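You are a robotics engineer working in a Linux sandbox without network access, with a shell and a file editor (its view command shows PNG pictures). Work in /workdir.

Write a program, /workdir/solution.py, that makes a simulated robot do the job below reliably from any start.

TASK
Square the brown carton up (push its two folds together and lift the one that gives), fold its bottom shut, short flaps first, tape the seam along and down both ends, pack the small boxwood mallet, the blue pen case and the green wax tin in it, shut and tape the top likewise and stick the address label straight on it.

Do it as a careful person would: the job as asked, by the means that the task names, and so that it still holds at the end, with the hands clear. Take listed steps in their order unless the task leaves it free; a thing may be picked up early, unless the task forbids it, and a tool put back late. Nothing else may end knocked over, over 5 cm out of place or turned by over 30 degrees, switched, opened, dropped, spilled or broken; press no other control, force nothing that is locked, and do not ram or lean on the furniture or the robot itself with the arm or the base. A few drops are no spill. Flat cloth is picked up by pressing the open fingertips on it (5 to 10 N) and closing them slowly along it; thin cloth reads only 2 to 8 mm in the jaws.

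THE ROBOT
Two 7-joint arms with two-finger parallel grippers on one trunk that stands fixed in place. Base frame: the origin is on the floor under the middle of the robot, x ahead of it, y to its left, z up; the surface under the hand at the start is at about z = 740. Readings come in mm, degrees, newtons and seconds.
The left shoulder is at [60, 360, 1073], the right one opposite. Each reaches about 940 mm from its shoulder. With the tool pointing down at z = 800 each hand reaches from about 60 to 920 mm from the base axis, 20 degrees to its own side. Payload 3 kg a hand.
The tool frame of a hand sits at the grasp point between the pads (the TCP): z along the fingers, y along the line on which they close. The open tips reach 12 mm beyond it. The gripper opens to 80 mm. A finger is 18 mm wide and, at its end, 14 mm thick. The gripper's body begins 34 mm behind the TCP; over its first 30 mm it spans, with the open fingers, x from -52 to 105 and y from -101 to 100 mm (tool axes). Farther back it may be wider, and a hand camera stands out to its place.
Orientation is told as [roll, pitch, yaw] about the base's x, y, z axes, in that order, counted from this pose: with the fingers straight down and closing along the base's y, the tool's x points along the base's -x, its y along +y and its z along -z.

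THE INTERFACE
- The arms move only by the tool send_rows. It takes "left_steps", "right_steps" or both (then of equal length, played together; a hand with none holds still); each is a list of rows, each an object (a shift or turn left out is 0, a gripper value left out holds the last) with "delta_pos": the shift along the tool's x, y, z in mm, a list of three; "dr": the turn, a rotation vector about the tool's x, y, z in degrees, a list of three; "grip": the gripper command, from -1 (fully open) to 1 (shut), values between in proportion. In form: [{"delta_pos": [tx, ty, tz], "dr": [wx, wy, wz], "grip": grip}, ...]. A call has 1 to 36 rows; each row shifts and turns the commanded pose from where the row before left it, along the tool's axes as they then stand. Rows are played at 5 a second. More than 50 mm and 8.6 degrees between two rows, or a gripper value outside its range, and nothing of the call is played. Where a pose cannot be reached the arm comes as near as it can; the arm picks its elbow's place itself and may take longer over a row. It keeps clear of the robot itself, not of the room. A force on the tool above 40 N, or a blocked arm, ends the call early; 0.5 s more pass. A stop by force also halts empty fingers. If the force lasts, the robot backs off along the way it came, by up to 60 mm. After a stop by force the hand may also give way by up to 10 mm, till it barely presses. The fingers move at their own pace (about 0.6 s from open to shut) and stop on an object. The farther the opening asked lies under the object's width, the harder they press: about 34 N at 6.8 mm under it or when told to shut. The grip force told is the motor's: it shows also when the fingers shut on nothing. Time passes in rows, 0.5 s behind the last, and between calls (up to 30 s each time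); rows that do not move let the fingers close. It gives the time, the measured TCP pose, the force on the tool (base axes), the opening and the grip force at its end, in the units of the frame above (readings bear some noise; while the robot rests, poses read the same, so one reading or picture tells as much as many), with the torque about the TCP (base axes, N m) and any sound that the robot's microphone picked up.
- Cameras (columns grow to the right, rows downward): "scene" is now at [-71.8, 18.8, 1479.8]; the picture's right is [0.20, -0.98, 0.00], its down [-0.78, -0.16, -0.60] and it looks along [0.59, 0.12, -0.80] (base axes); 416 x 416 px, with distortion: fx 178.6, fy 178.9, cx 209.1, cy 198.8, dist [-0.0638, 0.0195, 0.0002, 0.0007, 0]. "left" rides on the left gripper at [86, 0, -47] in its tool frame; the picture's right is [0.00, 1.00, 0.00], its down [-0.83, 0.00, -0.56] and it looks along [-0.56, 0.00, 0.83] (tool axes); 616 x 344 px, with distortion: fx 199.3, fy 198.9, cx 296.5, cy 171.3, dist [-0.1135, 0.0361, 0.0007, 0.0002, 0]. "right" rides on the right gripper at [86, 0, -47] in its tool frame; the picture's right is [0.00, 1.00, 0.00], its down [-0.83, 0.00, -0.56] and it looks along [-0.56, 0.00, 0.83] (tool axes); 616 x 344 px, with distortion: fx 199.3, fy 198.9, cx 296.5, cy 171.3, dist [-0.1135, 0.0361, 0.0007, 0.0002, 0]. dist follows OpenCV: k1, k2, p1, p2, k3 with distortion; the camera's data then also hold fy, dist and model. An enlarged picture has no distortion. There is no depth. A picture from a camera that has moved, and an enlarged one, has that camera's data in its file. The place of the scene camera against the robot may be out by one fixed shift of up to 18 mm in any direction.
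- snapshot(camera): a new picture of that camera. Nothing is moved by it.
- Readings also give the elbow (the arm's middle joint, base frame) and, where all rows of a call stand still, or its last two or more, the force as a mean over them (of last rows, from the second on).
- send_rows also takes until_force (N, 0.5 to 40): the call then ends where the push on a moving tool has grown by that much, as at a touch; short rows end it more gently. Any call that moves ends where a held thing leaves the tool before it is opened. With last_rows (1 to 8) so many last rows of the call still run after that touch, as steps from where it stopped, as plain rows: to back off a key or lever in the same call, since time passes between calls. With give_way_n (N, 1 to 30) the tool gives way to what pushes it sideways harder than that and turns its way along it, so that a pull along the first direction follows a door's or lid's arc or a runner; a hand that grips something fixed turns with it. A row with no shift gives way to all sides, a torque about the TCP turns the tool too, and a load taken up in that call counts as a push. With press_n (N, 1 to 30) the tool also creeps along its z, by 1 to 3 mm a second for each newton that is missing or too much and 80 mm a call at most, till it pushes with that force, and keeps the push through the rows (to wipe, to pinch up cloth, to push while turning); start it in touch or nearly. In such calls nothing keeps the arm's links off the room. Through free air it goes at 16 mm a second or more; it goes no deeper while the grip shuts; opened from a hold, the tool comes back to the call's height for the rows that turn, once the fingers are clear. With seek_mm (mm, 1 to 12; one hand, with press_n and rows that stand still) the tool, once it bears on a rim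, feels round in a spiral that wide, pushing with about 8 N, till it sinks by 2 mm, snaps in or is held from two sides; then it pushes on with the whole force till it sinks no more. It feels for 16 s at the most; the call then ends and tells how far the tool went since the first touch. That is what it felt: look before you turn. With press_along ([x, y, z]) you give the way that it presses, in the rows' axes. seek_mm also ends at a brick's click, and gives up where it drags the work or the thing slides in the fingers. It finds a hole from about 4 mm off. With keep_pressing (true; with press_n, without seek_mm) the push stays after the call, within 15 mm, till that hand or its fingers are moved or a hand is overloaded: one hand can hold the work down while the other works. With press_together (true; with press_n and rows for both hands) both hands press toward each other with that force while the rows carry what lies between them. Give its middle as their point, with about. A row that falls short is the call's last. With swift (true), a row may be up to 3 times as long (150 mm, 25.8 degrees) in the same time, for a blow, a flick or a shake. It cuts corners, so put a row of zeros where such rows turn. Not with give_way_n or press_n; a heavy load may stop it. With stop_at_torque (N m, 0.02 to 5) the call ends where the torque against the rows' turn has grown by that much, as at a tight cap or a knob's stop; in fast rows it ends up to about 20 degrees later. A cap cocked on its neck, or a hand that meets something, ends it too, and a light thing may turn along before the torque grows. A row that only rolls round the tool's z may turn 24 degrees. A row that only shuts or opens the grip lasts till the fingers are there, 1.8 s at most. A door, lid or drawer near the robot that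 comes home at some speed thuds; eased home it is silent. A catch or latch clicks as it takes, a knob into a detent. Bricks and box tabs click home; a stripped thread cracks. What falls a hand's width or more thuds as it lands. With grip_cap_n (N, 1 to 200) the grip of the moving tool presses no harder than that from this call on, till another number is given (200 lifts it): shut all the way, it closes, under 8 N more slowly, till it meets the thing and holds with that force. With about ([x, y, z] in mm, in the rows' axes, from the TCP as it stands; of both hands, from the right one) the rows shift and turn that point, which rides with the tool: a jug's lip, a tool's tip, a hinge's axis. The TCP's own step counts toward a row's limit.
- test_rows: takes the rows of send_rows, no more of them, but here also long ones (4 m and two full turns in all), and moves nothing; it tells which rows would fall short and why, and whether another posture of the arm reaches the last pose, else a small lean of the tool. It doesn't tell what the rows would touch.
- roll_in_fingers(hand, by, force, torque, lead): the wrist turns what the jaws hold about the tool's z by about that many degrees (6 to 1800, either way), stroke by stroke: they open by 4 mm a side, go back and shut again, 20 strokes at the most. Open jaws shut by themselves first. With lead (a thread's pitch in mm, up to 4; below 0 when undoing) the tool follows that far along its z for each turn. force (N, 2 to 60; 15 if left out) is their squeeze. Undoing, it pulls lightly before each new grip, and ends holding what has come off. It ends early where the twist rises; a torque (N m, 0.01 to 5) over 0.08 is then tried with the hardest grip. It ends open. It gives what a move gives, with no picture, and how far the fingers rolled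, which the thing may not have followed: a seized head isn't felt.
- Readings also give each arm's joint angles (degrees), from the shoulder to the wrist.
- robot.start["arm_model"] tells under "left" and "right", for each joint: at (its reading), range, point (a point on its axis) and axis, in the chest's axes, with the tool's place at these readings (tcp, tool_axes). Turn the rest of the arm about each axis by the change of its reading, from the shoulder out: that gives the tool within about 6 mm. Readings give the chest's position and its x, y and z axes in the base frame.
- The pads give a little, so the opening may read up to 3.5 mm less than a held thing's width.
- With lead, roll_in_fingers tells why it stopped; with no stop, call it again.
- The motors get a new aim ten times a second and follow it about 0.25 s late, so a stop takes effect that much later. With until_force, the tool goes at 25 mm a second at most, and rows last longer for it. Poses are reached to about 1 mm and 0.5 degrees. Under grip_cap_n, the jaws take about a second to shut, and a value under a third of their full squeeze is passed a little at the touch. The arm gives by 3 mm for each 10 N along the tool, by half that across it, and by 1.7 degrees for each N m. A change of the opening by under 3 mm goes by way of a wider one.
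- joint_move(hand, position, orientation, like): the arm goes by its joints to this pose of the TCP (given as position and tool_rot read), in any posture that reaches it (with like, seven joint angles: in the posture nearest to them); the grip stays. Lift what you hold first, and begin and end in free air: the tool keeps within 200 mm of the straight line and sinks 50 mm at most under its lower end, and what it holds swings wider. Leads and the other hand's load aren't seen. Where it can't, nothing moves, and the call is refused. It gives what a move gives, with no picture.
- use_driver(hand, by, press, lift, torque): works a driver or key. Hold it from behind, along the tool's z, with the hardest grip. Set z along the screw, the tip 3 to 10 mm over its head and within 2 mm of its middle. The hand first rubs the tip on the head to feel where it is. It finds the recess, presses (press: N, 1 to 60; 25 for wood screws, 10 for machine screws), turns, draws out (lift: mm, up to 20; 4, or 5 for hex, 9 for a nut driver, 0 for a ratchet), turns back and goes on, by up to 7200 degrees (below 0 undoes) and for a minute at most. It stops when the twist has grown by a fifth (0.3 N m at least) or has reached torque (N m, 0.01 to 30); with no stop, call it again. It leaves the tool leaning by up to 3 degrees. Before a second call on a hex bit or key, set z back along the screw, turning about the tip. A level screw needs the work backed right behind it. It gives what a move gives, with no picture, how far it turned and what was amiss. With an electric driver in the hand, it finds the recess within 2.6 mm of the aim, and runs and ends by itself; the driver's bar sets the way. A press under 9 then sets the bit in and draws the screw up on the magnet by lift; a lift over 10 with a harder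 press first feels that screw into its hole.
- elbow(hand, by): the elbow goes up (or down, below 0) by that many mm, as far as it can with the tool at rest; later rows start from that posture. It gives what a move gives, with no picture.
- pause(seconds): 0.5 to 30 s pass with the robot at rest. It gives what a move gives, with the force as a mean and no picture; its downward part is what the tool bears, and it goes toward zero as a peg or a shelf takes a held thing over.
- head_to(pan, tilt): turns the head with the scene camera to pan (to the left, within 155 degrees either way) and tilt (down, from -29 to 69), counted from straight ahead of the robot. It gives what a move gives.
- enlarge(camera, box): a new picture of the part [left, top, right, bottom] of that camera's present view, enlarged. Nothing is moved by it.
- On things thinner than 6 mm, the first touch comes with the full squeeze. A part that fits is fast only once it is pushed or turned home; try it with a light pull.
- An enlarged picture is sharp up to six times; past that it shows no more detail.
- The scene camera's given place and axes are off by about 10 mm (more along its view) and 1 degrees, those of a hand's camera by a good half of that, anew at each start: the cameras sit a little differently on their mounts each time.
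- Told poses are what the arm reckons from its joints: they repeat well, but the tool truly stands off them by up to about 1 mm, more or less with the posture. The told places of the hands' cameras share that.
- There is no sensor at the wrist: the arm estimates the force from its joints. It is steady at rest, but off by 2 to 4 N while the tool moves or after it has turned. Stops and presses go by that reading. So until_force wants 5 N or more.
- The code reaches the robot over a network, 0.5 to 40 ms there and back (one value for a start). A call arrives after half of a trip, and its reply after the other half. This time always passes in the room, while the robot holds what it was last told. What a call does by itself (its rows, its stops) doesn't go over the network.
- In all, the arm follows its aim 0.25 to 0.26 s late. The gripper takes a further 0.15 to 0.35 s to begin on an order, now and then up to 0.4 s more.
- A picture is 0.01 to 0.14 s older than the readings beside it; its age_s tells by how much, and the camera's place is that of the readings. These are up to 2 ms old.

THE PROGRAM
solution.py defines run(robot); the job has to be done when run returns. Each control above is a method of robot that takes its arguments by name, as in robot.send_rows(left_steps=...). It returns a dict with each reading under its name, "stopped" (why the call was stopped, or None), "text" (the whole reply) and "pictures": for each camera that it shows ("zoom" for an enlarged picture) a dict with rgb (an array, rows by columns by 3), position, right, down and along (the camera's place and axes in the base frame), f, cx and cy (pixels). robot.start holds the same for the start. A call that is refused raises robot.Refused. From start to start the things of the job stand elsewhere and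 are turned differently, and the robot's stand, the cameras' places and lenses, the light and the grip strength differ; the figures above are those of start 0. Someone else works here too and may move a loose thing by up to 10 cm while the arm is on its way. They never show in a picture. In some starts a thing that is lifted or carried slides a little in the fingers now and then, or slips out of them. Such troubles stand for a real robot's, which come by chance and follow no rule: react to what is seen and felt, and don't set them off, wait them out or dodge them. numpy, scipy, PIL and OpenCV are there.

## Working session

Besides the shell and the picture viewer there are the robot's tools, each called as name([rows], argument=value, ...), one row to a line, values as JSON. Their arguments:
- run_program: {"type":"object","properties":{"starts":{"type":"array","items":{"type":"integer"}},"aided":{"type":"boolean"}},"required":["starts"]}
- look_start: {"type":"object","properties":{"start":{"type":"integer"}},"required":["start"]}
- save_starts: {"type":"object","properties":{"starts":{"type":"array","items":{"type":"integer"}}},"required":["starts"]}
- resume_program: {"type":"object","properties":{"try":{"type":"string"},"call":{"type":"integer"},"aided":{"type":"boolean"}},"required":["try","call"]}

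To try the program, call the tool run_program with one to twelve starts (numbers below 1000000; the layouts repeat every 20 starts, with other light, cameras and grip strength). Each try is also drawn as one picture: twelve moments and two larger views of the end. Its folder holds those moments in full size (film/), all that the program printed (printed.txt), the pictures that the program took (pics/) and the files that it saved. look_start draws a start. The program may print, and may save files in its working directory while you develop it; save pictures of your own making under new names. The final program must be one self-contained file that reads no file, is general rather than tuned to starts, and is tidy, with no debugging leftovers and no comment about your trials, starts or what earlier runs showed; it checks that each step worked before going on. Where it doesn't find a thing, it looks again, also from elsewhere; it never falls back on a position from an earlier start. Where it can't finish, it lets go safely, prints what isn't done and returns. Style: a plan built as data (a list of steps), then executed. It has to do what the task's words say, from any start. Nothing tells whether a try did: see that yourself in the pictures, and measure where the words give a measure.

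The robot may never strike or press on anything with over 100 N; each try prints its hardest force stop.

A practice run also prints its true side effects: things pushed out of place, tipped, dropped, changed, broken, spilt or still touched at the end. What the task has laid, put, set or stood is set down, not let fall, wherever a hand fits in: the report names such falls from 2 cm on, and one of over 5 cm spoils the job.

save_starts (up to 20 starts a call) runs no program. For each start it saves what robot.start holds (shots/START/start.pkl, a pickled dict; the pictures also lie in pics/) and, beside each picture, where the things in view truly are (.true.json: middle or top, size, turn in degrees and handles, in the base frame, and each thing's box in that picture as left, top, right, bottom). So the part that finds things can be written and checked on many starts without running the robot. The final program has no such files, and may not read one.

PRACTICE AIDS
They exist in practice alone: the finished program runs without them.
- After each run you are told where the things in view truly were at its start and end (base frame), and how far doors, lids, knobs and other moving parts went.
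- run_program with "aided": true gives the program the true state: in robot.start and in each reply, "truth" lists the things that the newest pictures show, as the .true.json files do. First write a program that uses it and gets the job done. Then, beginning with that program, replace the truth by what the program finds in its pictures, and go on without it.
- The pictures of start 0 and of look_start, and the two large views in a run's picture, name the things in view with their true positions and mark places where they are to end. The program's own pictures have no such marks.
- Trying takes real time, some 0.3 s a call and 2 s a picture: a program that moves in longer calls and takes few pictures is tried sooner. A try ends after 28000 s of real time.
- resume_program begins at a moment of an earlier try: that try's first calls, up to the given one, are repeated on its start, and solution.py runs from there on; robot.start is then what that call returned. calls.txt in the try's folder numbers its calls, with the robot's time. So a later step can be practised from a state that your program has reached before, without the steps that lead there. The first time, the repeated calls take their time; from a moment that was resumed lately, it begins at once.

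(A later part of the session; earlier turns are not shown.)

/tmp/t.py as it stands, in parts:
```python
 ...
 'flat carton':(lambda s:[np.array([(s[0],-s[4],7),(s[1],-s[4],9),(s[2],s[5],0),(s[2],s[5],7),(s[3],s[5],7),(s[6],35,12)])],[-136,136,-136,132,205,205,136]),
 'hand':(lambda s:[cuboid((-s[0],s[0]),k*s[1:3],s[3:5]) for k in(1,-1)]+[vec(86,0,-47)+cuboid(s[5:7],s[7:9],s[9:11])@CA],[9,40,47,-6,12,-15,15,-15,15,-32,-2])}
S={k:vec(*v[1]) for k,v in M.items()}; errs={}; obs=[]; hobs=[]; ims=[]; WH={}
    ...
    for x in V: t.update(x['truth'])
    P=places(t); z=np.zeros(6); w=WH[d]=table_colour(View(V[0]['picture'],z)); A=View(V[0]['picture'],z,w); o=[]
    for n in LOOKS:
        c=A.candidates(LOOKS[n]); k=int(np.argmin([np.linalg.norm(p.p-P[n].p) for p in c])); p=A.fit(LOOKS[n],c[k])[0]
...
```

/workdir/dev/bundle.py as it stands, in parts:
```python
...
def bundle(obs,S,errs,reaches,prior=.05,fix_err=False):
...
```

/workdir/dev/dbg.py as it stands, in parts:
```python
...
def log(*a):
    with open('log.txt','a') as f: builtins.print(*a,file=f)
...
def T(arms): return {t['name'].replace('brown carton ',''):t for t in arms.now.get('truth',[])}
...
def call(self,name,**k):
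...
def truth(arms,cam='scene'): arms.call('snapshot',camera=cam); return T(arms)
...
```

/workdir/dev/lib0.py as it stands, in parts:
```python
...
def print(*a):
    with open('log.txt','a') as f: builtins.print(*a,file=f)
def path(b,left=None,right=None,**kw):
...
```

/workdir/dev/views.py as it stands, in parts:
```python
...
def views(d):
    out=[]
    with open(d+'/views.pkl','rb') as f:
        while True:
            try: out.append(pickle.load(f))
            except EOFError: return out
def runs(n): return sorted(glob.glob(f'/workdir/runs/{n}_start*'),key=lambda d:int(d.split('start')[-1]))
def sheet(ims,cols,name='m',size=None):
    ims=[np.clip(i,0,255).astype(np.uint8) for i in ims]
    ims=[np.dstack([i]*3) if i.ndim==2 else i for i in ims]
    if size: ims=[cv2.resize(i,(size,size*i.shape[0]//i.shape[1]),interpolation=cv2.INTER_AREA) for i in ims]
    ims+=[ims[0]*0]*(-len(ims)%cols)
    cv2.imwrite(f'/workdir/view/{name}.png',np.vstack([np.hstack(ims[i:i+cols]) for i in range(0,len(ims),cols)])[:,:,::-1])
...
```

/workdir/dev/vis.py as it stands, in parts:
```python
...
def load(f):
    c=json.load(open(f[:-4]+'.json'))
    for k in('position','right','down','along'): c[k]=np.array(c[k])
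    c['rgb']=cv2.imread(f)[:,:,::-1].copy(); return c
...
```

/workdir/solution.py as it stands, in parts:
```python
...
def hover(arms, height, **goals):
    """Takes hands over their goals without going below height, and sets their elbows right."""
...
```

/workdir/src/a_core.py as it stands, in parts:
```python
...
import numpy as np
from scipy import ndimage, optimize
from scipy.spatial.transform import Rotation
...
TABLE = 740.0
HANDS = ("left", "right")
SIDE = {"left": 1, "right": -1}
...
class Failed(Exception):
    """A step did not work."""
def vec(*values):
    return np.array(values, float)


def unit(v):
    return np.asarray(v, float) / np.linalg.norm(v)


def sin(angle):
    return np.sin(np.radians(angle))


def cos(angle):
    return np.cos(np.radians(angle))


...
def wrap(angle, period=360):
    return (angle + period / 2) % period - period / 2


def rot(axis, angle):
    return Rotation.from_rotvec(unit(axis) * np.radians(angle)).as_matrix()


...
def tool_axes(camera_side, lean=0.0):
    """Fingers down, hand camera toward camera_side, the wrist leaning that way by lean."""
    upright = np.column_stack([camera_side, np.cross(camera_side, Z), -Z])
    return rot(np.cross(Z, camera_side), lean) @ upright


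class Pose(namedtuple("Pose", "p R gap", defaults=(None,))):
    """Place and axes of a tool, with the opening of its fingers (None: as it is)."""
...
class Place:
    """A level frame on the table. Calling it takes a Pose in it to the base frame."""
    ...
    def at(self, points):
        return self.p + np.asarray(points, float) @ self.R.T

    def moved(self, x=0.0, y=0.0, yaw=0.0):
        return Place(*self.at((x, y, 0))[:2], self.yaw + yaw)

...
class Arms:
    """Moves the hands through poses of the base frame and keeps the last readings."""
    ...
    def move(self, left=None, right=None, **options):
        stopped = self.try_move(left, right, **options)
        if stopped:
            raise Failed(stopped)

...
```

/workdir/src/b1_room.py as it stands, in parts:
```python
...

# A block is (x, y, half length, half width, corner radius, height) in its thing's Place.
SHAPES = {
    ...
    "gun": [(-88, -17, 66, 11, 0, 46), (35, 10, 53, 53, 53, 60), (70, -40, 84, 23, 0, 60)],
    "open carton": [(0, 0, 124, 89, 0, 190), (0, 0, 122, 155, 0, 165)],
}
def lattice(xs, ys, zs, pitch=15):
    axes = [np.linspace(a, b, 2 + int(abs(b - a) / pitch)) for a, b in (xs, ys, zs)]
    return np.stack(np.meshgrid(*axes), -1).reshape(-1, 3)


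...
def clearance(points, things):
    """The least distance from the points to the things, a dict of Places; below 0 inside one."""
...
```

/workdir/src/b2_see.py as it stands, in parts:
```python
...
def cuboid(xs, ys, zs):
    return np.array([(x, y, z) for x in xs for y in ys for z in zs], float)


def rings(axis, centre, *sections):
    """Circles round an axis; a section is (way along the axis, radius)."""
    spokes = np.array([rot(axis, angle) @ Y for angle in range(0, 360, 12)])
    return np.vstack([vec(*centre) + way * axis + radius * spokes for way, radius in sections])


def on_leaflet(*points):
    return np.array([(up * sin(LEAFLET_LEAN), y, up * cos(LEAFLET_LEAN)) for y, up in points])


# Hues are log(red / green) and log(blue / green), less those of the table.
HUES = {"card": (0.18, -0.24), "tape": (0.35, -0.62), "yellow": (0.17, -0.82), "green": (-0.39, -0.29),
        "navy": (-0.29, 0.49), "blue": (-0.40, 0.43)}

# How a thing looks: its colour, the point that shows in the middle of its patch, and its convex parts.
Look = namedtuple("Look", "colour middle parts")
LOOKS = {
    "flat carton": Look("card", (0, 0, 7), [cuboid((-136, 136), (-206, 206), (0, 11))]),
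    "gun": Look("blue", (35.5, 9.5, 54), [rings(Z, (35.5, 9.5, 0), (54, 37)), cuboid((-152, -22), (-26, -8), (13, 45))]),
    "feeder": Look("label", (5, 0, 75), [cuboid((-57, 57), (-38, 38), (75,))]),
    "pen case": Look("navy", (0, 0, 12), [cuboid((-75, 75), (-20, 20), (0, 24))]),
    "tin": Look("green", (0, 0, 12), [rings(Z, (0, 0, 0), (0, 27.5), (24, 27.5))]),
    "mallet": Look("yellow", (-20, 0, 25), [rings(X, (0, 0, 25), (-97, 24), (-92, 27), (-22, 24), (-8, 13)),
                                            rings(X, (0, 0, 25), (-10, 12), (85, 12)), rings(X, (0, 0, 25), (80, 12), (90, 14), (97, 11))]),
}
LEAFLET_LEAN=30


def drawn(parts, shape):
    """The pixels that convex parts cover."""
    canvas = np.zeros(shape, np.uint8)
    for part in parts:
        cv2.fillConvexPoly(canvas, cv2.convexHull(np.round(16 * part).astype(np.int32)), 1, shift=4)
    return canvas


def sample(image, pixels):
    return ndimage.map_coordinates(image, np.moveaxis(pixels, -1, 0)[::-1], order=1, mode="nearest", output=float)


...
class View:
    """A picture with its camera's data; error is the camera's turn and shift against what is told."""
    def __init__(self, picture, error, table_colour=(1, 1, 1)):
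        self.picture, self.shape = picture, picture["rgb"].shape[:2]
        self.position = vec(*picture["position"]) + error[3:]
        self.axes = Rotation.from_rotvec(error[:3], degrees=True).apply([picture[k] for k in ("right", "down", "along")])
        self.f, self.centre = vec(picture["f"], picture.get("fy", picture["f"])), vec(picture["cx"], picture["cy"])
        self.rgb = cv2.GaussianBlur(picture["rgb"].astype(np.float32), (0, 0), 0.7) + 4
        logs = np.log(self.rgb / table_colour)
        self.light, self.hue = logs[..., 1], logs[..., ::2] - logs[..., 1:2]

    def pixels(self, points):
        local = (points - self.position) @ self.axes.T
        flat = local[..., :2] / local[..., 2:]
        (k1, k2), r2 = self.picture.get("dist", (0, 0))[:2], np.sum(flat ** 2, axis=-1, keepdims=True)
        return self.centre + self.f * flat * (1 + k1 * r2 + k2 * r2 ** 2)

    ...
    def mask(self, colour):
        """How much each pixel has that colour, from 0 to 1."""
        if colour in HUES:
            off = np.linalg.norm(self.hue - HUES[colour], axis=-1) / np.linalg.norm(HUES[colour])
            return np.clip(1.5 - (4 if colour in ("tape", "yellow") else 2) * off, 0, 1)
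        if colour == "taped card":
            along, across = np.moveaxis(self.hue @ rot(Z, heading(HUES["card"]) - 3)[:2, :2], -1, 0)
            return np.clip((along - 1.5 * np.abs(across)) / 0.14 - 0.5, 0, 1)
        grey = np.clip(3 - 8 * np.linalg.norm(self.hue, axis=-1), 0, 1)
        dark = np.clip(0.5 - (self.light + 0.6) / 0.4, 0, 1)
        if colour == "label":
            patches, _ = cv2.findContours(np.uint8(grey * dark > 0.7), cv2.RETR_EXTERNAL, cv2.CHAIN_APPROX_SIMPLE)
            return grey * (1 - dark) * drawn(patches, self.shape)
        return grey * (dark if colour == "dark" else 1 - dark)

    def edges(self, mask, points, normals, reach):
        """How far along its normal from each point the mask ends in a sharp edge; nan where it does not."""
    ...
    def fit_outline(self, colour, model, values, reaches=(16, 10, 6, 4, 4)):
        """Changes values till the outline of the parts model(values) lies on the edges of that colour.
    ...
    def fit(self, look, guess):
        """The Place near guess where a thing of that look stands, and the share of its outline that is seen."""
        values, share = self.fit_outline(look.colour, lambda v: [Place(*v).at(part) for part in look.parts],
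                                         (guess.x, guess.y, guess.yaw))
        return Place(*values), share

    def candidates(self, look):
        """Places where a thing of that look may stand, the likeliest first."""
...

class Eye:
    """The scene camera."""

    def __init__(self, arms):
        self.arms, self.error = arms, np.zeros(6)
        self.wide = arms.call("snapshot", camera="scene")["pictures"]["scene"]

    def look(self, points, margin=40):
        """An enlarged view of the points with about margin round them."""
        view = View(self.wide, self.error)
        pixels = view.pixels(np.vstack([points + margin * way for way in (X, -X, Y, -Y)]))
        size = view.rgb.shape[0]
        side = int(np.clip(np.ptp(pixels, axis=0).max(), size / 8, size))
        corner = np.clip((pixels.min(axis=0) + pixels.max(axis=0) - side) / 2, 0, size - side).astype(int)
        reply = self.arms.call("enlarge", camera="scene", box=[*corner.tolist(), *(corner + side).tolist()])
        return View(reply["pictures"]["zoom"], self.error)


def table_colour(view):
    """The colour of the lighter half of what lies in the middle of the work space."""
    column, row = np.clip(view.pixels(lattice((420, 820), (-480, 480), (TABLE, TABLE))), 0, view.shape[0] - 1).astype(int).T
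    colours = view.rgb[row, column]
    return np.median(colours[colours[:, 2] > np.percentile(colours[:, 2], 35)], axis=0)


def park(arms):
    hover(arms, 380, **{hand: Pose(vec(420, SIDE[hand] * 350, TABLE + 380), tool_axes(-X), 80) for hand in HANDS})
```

View /workdir/view/m.png

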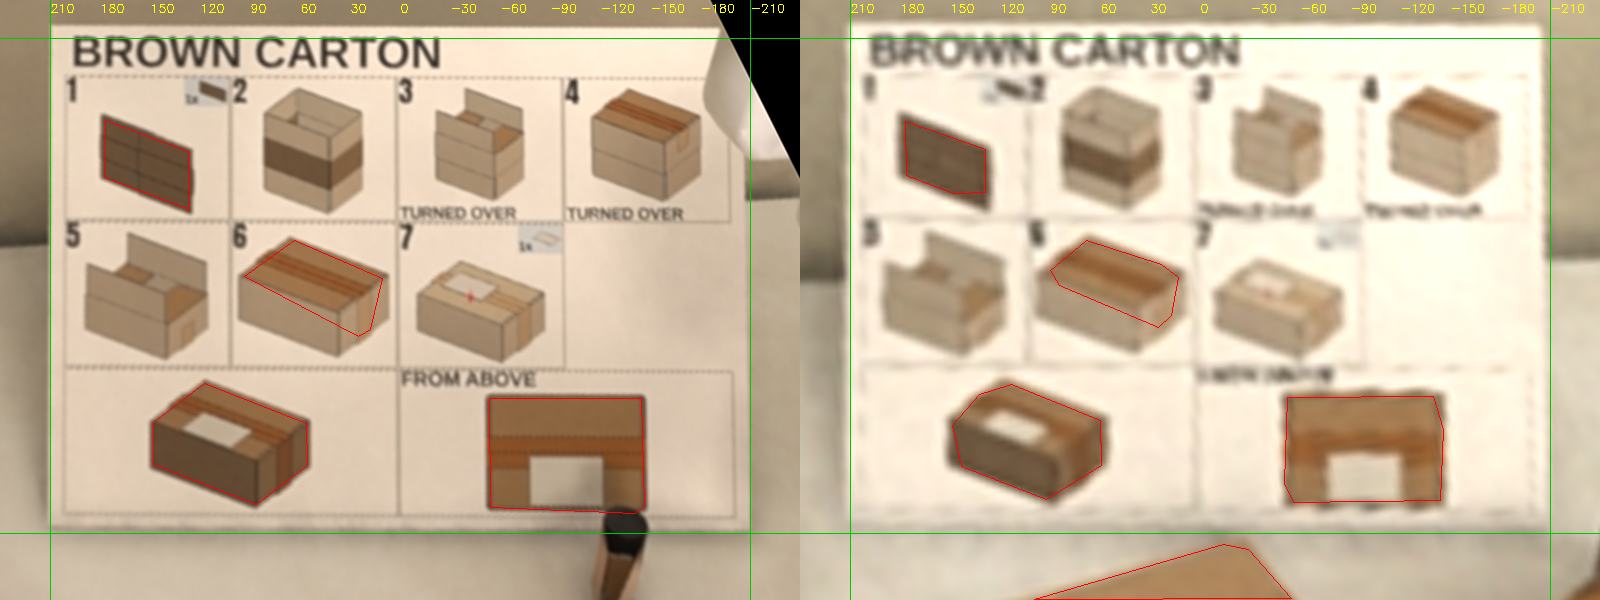

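```bash
cd /workdir && python3 - <<'E'
s=open('src/b2_see.py').read()
a=s.index('def on_leaflet'); b=s.index('def drawn')
s=s[:a]+'''def on_leaflet(*points):
    return np.array([(up * sin(LEAFLET_LEAN), y, up * cos(LEAFLET_LEAN)) for y, up in points])


# Hues are log(red / green) and log(blue / green), less those of the table.
HUES = {"card": (0.18, -0.24), "tape": (0.35, -0.62), "yellow": (0.17, -0.82), "green": (-0.39, -0.29),
        "navy": (-0.29, 0.49), "blue": (-0.40, 0.43)}

# How a thing looks: its colour, the point that shows in the middle of its patch, and its convex parts.
Look = namedtuple("Look", "colour middle parts")
LOOKS = {
    "gun": Look("blue", (36, 11, 55), [rings(Z, (36.3, 10.7, 0), (55, 38)), cuboid((-151.5, -23), (-26, -8), (14, 44))]),
    "feeder": Look("label", (5, 0, 75), [cuboid((-57.5, 57.5), (-38, 38), (75.3,))]),
    "leaflet": Look("taped card", on_leaflet((102, 53))[0],
                    [on_leaflet((117, 91), (55, 67), (55, 40), (86, 16), (149, 40), (149, 67)),
                     on_leaflet((-52, 15), (-52, 83), (-147, 83), (-147, 15)),
                     on_leaflet((178, 249), (126, 230), (126, 193), (178, 213))]),
    "pen case": Look("navy", (0, 0, 12), [cuboid((-74.5, 74.5), (-19.5, 19.5), (0, 24))]),
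    "tin": Look("green", (0, 0, 12), [rings(Z, (0, 0, 0), (0, 26.5), (24, 27.5))]),
    "mallet": Look("yellow", (-20, 0, 25), [rings(X, (0, 0, 26.5), (-97, 22), (-90, 26.8), (-19, 24.8), (-8.5, 20)),
                                            rings(X, (0, 0, 23.5), (-10, 11), (80, 13)),
                                            rings(X, (0, 0, 22), (78, 13), (89, 14.7), (95.5, 11))]),
    "flat carton": Look("card", (0, 0, 7), [cuboid((-136.5, 137.5), (-203.5, 203.5), (4, 8))]),
}

# The dark parts of an open hand, in its tool frame: both pads and the camera.
HAND_MARKS = [cuboid((-9.5, 9.5), (40, 49), (-4.6, 10.1)), cuboid((-9.5, 9.5), (-49, -40), (-4.6, 10.1)),
              vec(92.2, 0, -65.4) + cuboid(*[(-12, 12)] * 3) @ rot(Y, 34)]


'''+s[b:]
a=s.index('class Eye')
s=s[:a]+'''class Eye:
    """Takes enlarged views with one camera and finds things in them."""

    def __init__(self, arms, camera="scene"):
        self.arms, self.camera, self.error = arms, camera, np.zeros(6)
        self.wide = arms.call("snapshot", camera=camera)["pictures"][camera]
        view = View(self.wide, self.error)
        pixels = view.pixels(lattice((420, 820), (-480, 480), (TABLE, TABLE)))
        colours = np.array([sample(view.rgb[..., k], pixels) for k in range(3)]).T
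        self.table_colour = np.median(colours[colours[:, 2] > np.percentile(colours[:, 2], 35)], axis=0)

    def look(self, points, margin=40):
        """A view of the points with about margin round them."""
        view = View(self.wide, self.error)
        pixels, size = view.pixels(np.vstack([points + margin * way for way in (X, -X, Y, -Y)])), vec(*view.shape[::-1])
        sides = np.round(size * np.clip(np.max(np.ptp(pixels, axis=0) / size), 1 / 7, 1))
        corner = np.round(np.clip((pixels.min(axis=0) + pixels.max(axis=0) - sides) / 2, 0, size - sides))
        reply = self.arms.call("enlarge", camera=self.camera, box=np.r_[corner, corner + sides].astype(int).tolist())
        return View(reply["pictures"]["zoom"], self.error, self.table_colour)

    def overview(self):
        return self.look(cuboid((200, 950), (-520, 570), (TABLE,)), 0)

    def follow(self, look, place):
        """Looks closely where a thing is thought to be; returns its Place and the share of its outline seen."""
        return self.look(place.at(np.vstack(look.parts))).fit(look, place)

    def spot_hand(self, hand):
        """A view of the open hand, its TCP and the pixel where that shows; None if the hand is not made out."""
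        pose = self.arms.pose(hand)
        view = self.look(pose.p, 100)

        def marks(shift):
            return [pose.p + part @ pose.R.T + shift @ view.axes[:2] for part in HAND_MARKS]

        inside = drawn([view.pixels(part) for part in marks(np.zeros(2))], view.shape)
        pattern = 2.0 * inside - cv2.dilate(inside, np.ones((11, 11)))
        match = signal.correlate(view.mask("dark"), pattern, "same")
        found = np.unravel_index(match.argmax(), match.shape)[::-1] - vec(*view.shape[::-1]) // 2
        shift, share = view.fit_outline("dark", marks, found * (view.axes[2] @ (pose.p - view.position)) / view.f)
        return (view, pose.p, view.pixels(pose.p + shift @ view.axes[:2])) if share > 0.5 else None

    def adjust(self, spots):
        """Finds the camera's error from spots of the hands. Returns how many of them agree with it."""
        def misses(error):
            return np.array([(view.with_error(error).pixels(point) - pixel) * 800 / view.f for view, point, pixel in spots])

        self.error = optimize.least_squares(lambda error: np.r_[misses(error).ravel(), error / (3, 3, 3, 40, 40, 40)],
                                            self.error, loss="soft_l1", f_scale=0.7).x
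        return np.sum(np.linalg.norm(misses(self.error), axis=1) < 1.5)


def table_corner(view):
    """The table's near left corner, from the steepest changes of light across its two edges."""
    def edge(ways, across, spread):
        light = sample(view.light, view.pixels(ways[:, None, None] * across + spread + TABLE * Z))
        return ways[np.argmax(ndimage.gaussian_filter1d(np.median(light, axis=1), 2, order=1))]

    front = edge(np.arange(150, 520, 3), X, np.outer(np.arange(-450, 300, 10), Y))
    return Place(front, edge(np.arange(720, 440, -3), Y, np.outer(front + np.arange(250, 550, 10), X)))


def survey(view, names, known):
    """The Places of those of the named things that the view shows apart from the known things."""
    found = {}
    for name in names:
        for guess in view.candidates(LOOKS[name]):
            place, share = view.fit(LOOKS[name], guess)
            if share > 0.6 and clearance(place.at([LOOKS[name].middle]), {**known, **found}) > 0:
                found[name] = place
                break
    return found


def park(arms):
    hover(arms, 380, **{hand: Pose(vec(420, SIDE[hand] * 350, TABLE + 380), tool_axes(-X), 80) for hand in HANDS})


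def calibrate(arms, eye):
    """Shows the scene camera both hands at several places and takes its error from that."""
    spots = []
    for places in (((450, 230, 280), (400, -150, 280)), ((420, 330, 130), (360, -330, 130)),
                   ((420, 130, 130), (400, -150, 130)), ((640, 200, 130), (520, -420, 130))):
        arms.move(*(Pose(vec(x, y, TABLE + z), tool_axes(unit((-x, -y, 0)), -15), 80) for x, y, z in places), dwell=2)
        spots += filter(None, map(eye.spot_hand, HANDS))
        agreeing = eye.adjust(spots) if spots else 0
    if agreeing < 4:
        raise Failed("the scene camera does not make out the hands")
'''
s=s.replace('''        self.picture, self.shape = picture, picture["rgb"].shape[:2]
        self.position = vec(*picture["position"]) + error[3:]
        self.axes = Rotation.from_rotvec(error[:3], degrees=True).apply([picture[k] for k in ("right", "down", "along")])
''','''        self.picture, self.shape = picture, picture["rgb"].shape[:2]
        self.with_error(error)
''').replace('''    def pixels(self''','''    def with_error(self, error):
        self.position = vec(*self.picture["position"]) + error[3:]
        self.axes = Rotation.from_rotvec(error[:3], degrees=True).apply([self.picture[k] for k in ("right", "down", "along")])
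        return self

    def pixels(self''')
open('src/b2_see.py','w').write(s)
s=open('src/a_core.py').read().replace('import ndimage, optimize','import ndimage, optimize, signal'); open('src/a_core.py','w').write(s)
s=open('src/b1_room.py').read()
s=s.replace('# A block is','LEAFLET_LEAN = 27.0\n\n# A block is').replace('''    "open carton"''','''    "leaflet": [(98 + x / 2, 0, 98 - x / 2, 212, 0, 1.97 * (x + 17)) for x in range(0, 120, 17)],   # from its foot
    "flat carton": [(0, 0, 137, 206, 0, 13)],
    "open carton"''')
open('src/b1_room.py','w').write(s)
E
cat >> dev/dbg.py <<'E'
NAMES={'pen case':('blue pen case',0),'tin':('green wax tin',0),'mallet':('small boxwood mallet',90),'feeder':('address label',90),'gun':('blue tape gun',0)}
def places(t):
    o={k:Place(*t[n]['centre'][:2],t[n]['yaw']+d) for k,(n,d) in NAMES.items() if n in t}
    if 'inside' in t: o['flat carton']=Place(*t['inside']['top'][:2],t['inside']['yaw']+90).moved(45,-85)
    if 'leaflet' in t: o['leaflet']=Place(*t['leaflet']['centre'][:2],t['leaflet']['yaw']+90).moved(-96.5)
    return o
Place.__repr__=lambda p:f"({p.x:.0f},{p.y:.0f},{p.yaw:.0f})"
def diff(p,q): return f"[{p.x-q.x:.1f},{p.y-q.y:.1f},{wrap(p.yaw-q.yaw,180):.1f}]"
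E
dev/mk - <<'E'
def run(robot):
    arms=Arms(robot); park(arms); eye=Eye(arms); calibrate(arms,eye); park(arms)
    v=eye.overview(); th=survey(v,LOOKS,{}); th['table']=table_corner(v); P=places(T(arms)); P.update(places(truth(arms)))
    json.dump({k:(p.x,p.y,p.yaw) for k,p in th.items()},open('things.json','w'))
    log('RES',th['table'],*[f"{n[:3]}{diff(th[n],P[n]) if n in P else '?'}" if n in th else n.upper() for n in LOOKS])
E
python3 - <<'E'
import sys; sys.path.insert(0,'/workdir/dev')
from views import *
import solution
errs,WH=pickle.load(open('/tmp/E.pkl','rb'))
print(HAND_MARKS[2][[0,7]], vec(86,0,-47)+cuboid((-12,12),(-6.8,17.1),(-30.6,-6.8))[[2,5]]@np.array([(0,1,0),(-.829,0,-.559),(-.559,0,.829)]))
for d in runs('051'):
    V=views(d); e=Eye.__new__(Eye); e.error=np.zeros(6); spots=[]
    for x in V:
        if x['tag'] in HANDS:
            e.arms=type('A',(),{'pose':lambda s,h:Pose(*x['hands'][h][:2])})(); e.look=lambda *a:View(x['picture'],e.error,WH[d])
            spots+=filter(None,[e.spot_hand(x['tag'])]); n=e.adjust(spots)
    v=View(V[0]['picture'],e.error,WH[d]); th=survey(v,LOOKS,{}); t={}
    for x in V: t.update(x['truth'])
    P=places(t); print(n,table_corner(v),*[f"{n[:3]}{diff(th[n],P[n]) if n in P else '?'}" if n in th else n.upper() for n in LOOKS])
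E
```

```text
[[ 88.96 -12.   -82.06]
 [ 95.44  12.   -48.74]] [[ 88.93 -12.   -81.93]
 [ 95.44  12.   -48.84]]
10 (219,537,0) gun[-0.4,1.3,0.4] fee[0.6,2.3,0.1] lea[-0.3,1.6,0.2] pen[1.0,2.5,0.2] tin[0.5,2.3,-49.5] mal[0.7,2.0,-0.5] fla[-0.2,0.7,0.7]
10 (219,636,0) gun[0.2,0.6,0.4] fee[1.2,0.9,0.1] lea[1.2,-0.1,-0.2] pen[0.3,1.0,-0.6] tin[0.8,1.5,-32.2] mal[0.7,0.3,0.5] fla[-0.7,0.7,0.2]Traceback (most recent call last):
  File "<stdin>", line 11, in <module>
  File "/workdir/solution.py", line 554, in adjust
    return np.sum(np.linalg.norm(misses(self.error), axis=1) < 1.5)
                  ~~~~~~~~~~~~~~^^^^^^^^^^^^^^^^^^^^^^^^^^^^
    return sqrt(add.reduce(s, axis=axis, keepdims=keepdims))
                ~~~~~~~~~~^^^^^^^^^^^^^^^^^^^^^^^^^^^^^^^^^
numpy.exceptions.AxisError: axis 1 is out of bounds for array of dimension 1
```

```bash
cd /workdir && sed -i 's/vec(picture\["cx"\], picture\["cy"\])$/vec(picture["cx"], picture["cy"]) - 0.5/' src/b2_see.py && sed -n '/^def run(/,$p' solution.py > /tmp/run.py && dev/mk /tmp/run.py && cat > /tmp/t3.py <<'E'
import sys; sys.path.insert(0,'/workdir/dev')
from views import *
errs,WH=pickle.load(open('/tmp/E.pkl','rb'))
for d in runs('051'):
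    V=views(d); e=Eye.__new__(Eye); e.error=np.zeros(6); spots=[]
    for x in V:
        if x['tag'] in HANDS:
            e.arms=type('A',(),{'pose':lambda s,h:Pose(*x['hands'][h][:2])})(); e.look=lambda *a:View(x['picture'],e.error,WH[d])
            spots+=filter(None,[e.spot_hand(x['tag'])]); n=spots and e.adjust(spots)
    v=View(V[0]['picture'],e.error,WH[d]); th=survey(v,LOOKS,{}); t={}
    for x in V: t.update(x['truth'])
    P=places(t); print(n,table_corner(v),*[f"{n[:3]}{diff(th[n],P[n]) if n in P else '?'}" if n in th else n.upper() for n in LOOKS])
E
python3 /tmp/t3.py
```

```text
10 (219,537,0) gun[-1.4,0.6,0.4] fee[-1.0,0.5,0.1] lea[-1.9,0.3,0.3] pen[-0.3,0.8,0.1] tin[-0.6,0.7,-49.5] mal[-0.4,0.5,-0.5] fla[-1.2,-0.5,0.7]
10 (219,633,0) gun[-0.9,-0.3,0.3] fee[-0.0,-1.0,0.1] lea[-0.1,-1.6,-0.2] pen[-1.0,-1.4,-0.7] tin[-0.3,-0.3,-32.1] mal[-0.2,-1.5,0.5] fla[-1.5,-0.6,0.2]
8 (219,585,0) gun[0.0,-0.0,0.1] fee[1.2,-0.6,-0.1] lea[1.3,-0.8,-0.2] pen[1.2,-1.0,0.5] tin[1.6,-1.1,-46.4] mal[-0.8,-2.1,0.4] fla[-0.1,-1.1,0.8]
10 (417,534,0) gun[-0.8,-0.4,-0.4] fee[-2.2,-0.3,-0.3] lea[-1.6,0.8,-0.1] pen[-0.0,-0.7,0.1] tin[-1.7,-0.6,12.5] mal[-0.8,-0.8,-1.0] fla[-0.9,-0.4,1.2]
10 (417,534,0) gun[-1.7,0.1,-0.0] FEEDER lea? pen[-0.7,-0.2,0.5] tin[-0.9,-0.2,68.8] mal[-0.6,-1.0,-1.2] fla[-1.4,-0.5,0.9]
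10 (318,534,0) gun[-2.7,0.5,-0.2] fee[-2.6,0.0,-0.4] lea[-3.1,0.6,-0.2] pen[-1.9,0.0,0.1] tin[-1.7,-0.0,-1.6] mal[-0.5,-0.2,-1.4] fla[-1.5,-0.2,1.0]
```

```bash
cd /workdir && python3 - <<'E'
s=open('/tmp/t.py').read()
a=s.index('    for n in LOOKS:'); b=s.index('    for x in V:\n        n=TAGS')
s=s[:a]+"    errs[d]=pickle.load(open('/tmp/E.pkl','rb'))[0][d]\n"+s[b:]
s=s.replace("table_colour(View(V[0]['picture'],z))","pickle.load(open('/tmp/E.pkl','rb'))[1][d]")
s=s.replace("[9,40,47,-6,12,-15,15,-15,15,-32,-2]","[9.5,40,49,-4.6,10.1,-12,12,-6.8,17.1,-30.6,-6.8]")
a=s.index("h=S.pop"); s=s[:a]+'''
bundle(obs+hobs,S,errs,(10,6,4,3,3),1)
pickle.dump((errs,WH),open('/tmp/E.pkl','wb'))
d=runs('051')[4]; v=View(views(d)[0]['picture'],errs[d],WH[d]); c=v.candidates(LOOKS['feeder']); print(c,[v.fit(LOOKS['feeder'],p) for p in c])
sheet([v.rgb,v.mask('label')*255,v.mask('dark')*255],3)
'''
open('/tmp/t.py','w').write(s)
E
rm view/m.png; python3 /tmp/t.py
```

```text
pen case [74.5 19.3] med res 0.19
tin [26.4 27.4] med res 0.23
feeder [-57.6  57.5  38.2] med res 0.17
gun [  36.    10.5   54.8   37.9 -151.7  -23.1  -26.2   -8.2   14.3   44.1] med res 0.24
mallet [ 24.7   1.9 -92.2  26.8  26.7 -18.9  24.8  -8.6  11.   12.9  14.7  95.3] med res 0.30
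flat carton [-136.8  141.7 -137.7  132.1  203.6  202.8  135.5] med res 0.70
hand [  9.6  40.1  49.1  -4.6   9.9 -11.9  12.   -6.8  17.1 -30.8  -6.9] med res 0.18
[(194,-132,-180), (517,232,100)] [((196,-122,-181), 0.0), ((520,228,103), np.float64(0.4482758620689655))]
```

View /workdir/view/m.png

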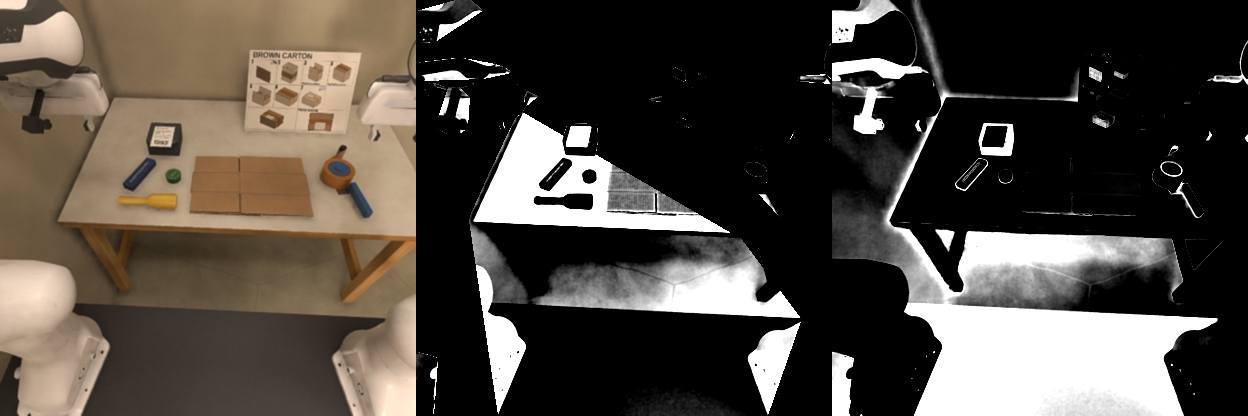

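```bash
cd /workdir && python3 - <<'E'
s=open('src/b2_see.py').read()
a=s.index('            patches, _ = cv2.findContours'); b=s.index('        return grey * (dark if')
s=s[:a]+'''            solid = ndimage.grey_opening(grey * dark, 3)
            between = ndimage.grey_closing(solid, (1, int(0.14 * self.f[0])))
            return (1 - dark) * between
'''+s[b:]
s=s.replace('return grey * (dark if colour == "dark" else 1 - dark)','return grey * dark')
s=s.replace('''# How a thing looks: its colour, the point that shows in the middle of its patch, and its convex parts.
Look = namedtuple("Look", "colour middle parts")''','''# How a thing looks: its colour, the turn after which it looks alike, the point that shows
# in the middle of its patch of colour, and its convex parts.
Look = namedtuple("Look", "colour period middle parts")''')
for c,p in(("blue",360),("label",180),("taped card",360),("navy",180),("green",1),("yellow",360),("card",180)): s=s.replace(f'Look("{c}", ',f'Look("{c}", {p}, ')
s=s.replace('''        values, share = self.fit_outline(look.colour''','''        (x, y, yaw), share = self.fit_outline(look.colour''').replace('''                                         (guess.x, guess.y, guess.yaw))
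        return Place(*values), share''','''                                              (guess.x, guess.y, guess.yaw))
        return Place(x, y, wrap(yaw, look.period)), share''')
s=s.replace('[cuboid((-136.5, 137.5), (-203.5, 203.5), (4, 8))]','''
                        [np.vstack([cuboid((-137, 141), (-203.5,), (8,)), cuboid((-137, 133), (203,), (0, 7))])]''').replace('(0, 0, 7), \n','(0, 0, 7),\n')
s=s.replace('''(-20, 0, 25), [rings(X, (0, 0, 26.5), (-97, 22), (-90, 26.8), (-19, 24.8), (-8.5, 20)),
                                            rings(X, (0, 0, 23.5), (-10, 11), (80, 13)),
                                            rings''','''(-20, 0, 25),
                   [rings(X, (0, 0, 26.5), (-97, 22), (-90, 26.8), (-19, 24.8), (-8.5, 20)),
                    rings(X, (0, 0, 23.5), (-10, 11), (80, 13)), rings''')
s=s.replace('(36.3, 10.7, 0)','(36, 10.5, 0)').replace('10.1))','9.9))').replace('vec(92.2, 0, -65.4)','vec(92.3, 0, -65.5)')
open('src/b2_see.py','w').write(s)
E
dev/mk /tmp/run.py; python3 /tmp/t3.py
```

```text
10 (219,537,0) gun[-1.2,0.7,0.4] fee[0.8,0.5,-0.0] lea[-1.9,0.3,0.3] pen[-0.3,0.8,0.2] tin[-0.5,0.7,-89.5] mal[-0.4,0.6,-0.5] fla[-0.7,-1.3,0.4]
10 (219,633,0) gun[-0.6,-0.2,0.4] FEEDER lea[-0.1,-1.6,-0.2] pen[-1.0,-1.3,-0.7] tin[-0.3,-0.3,-63.1] mal[-0.2,-1.5,0.5] fla[-0.9,-1.3,-0.1]
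8 (219,585,0) gun[0.1,0.1,0.2] FEEDER lea[1.3,-0.8,-0.2] pen[1.2,-0.9,0.5] tin[1.9,-1.1,84.9] mal[-0.8,-2.0,0.3] fla[0.5,-1.4,0.5]
10 (417,534,0) gun[-0.8,-0.2,-0.3] FEEDER lea[-1.5,0.8,-0.1] pen[0.2,-0.7,0.1] tin[-1.6,-0.6,-8.5] mal[-0.8,-0.7,-1.0] fla[-0.4,-1.0,1.0]
10 (417,534,0) gun[-1.3,0.3,0.1] fee[-1.2,-0.1,0.1] lea? pen[-0.6,-0.2,0.5] tin[-0.9,-0.2,27.8] mal[-0.6,-1.0,-1.2] fla[-0.8,-1.2,0.7]
10 (318,534,0) gun[-2.4,0.7,-0.2] fee[-2.5,-0.4,-0.0] lea[-2.9,0.6,-0.2] pen[-1.8,0.1,0.1] tin[-1.6,0.0,-41.6] mal[-0.5,-0.2,-1.4] fla[-0.8,-0.1,0.4]
```

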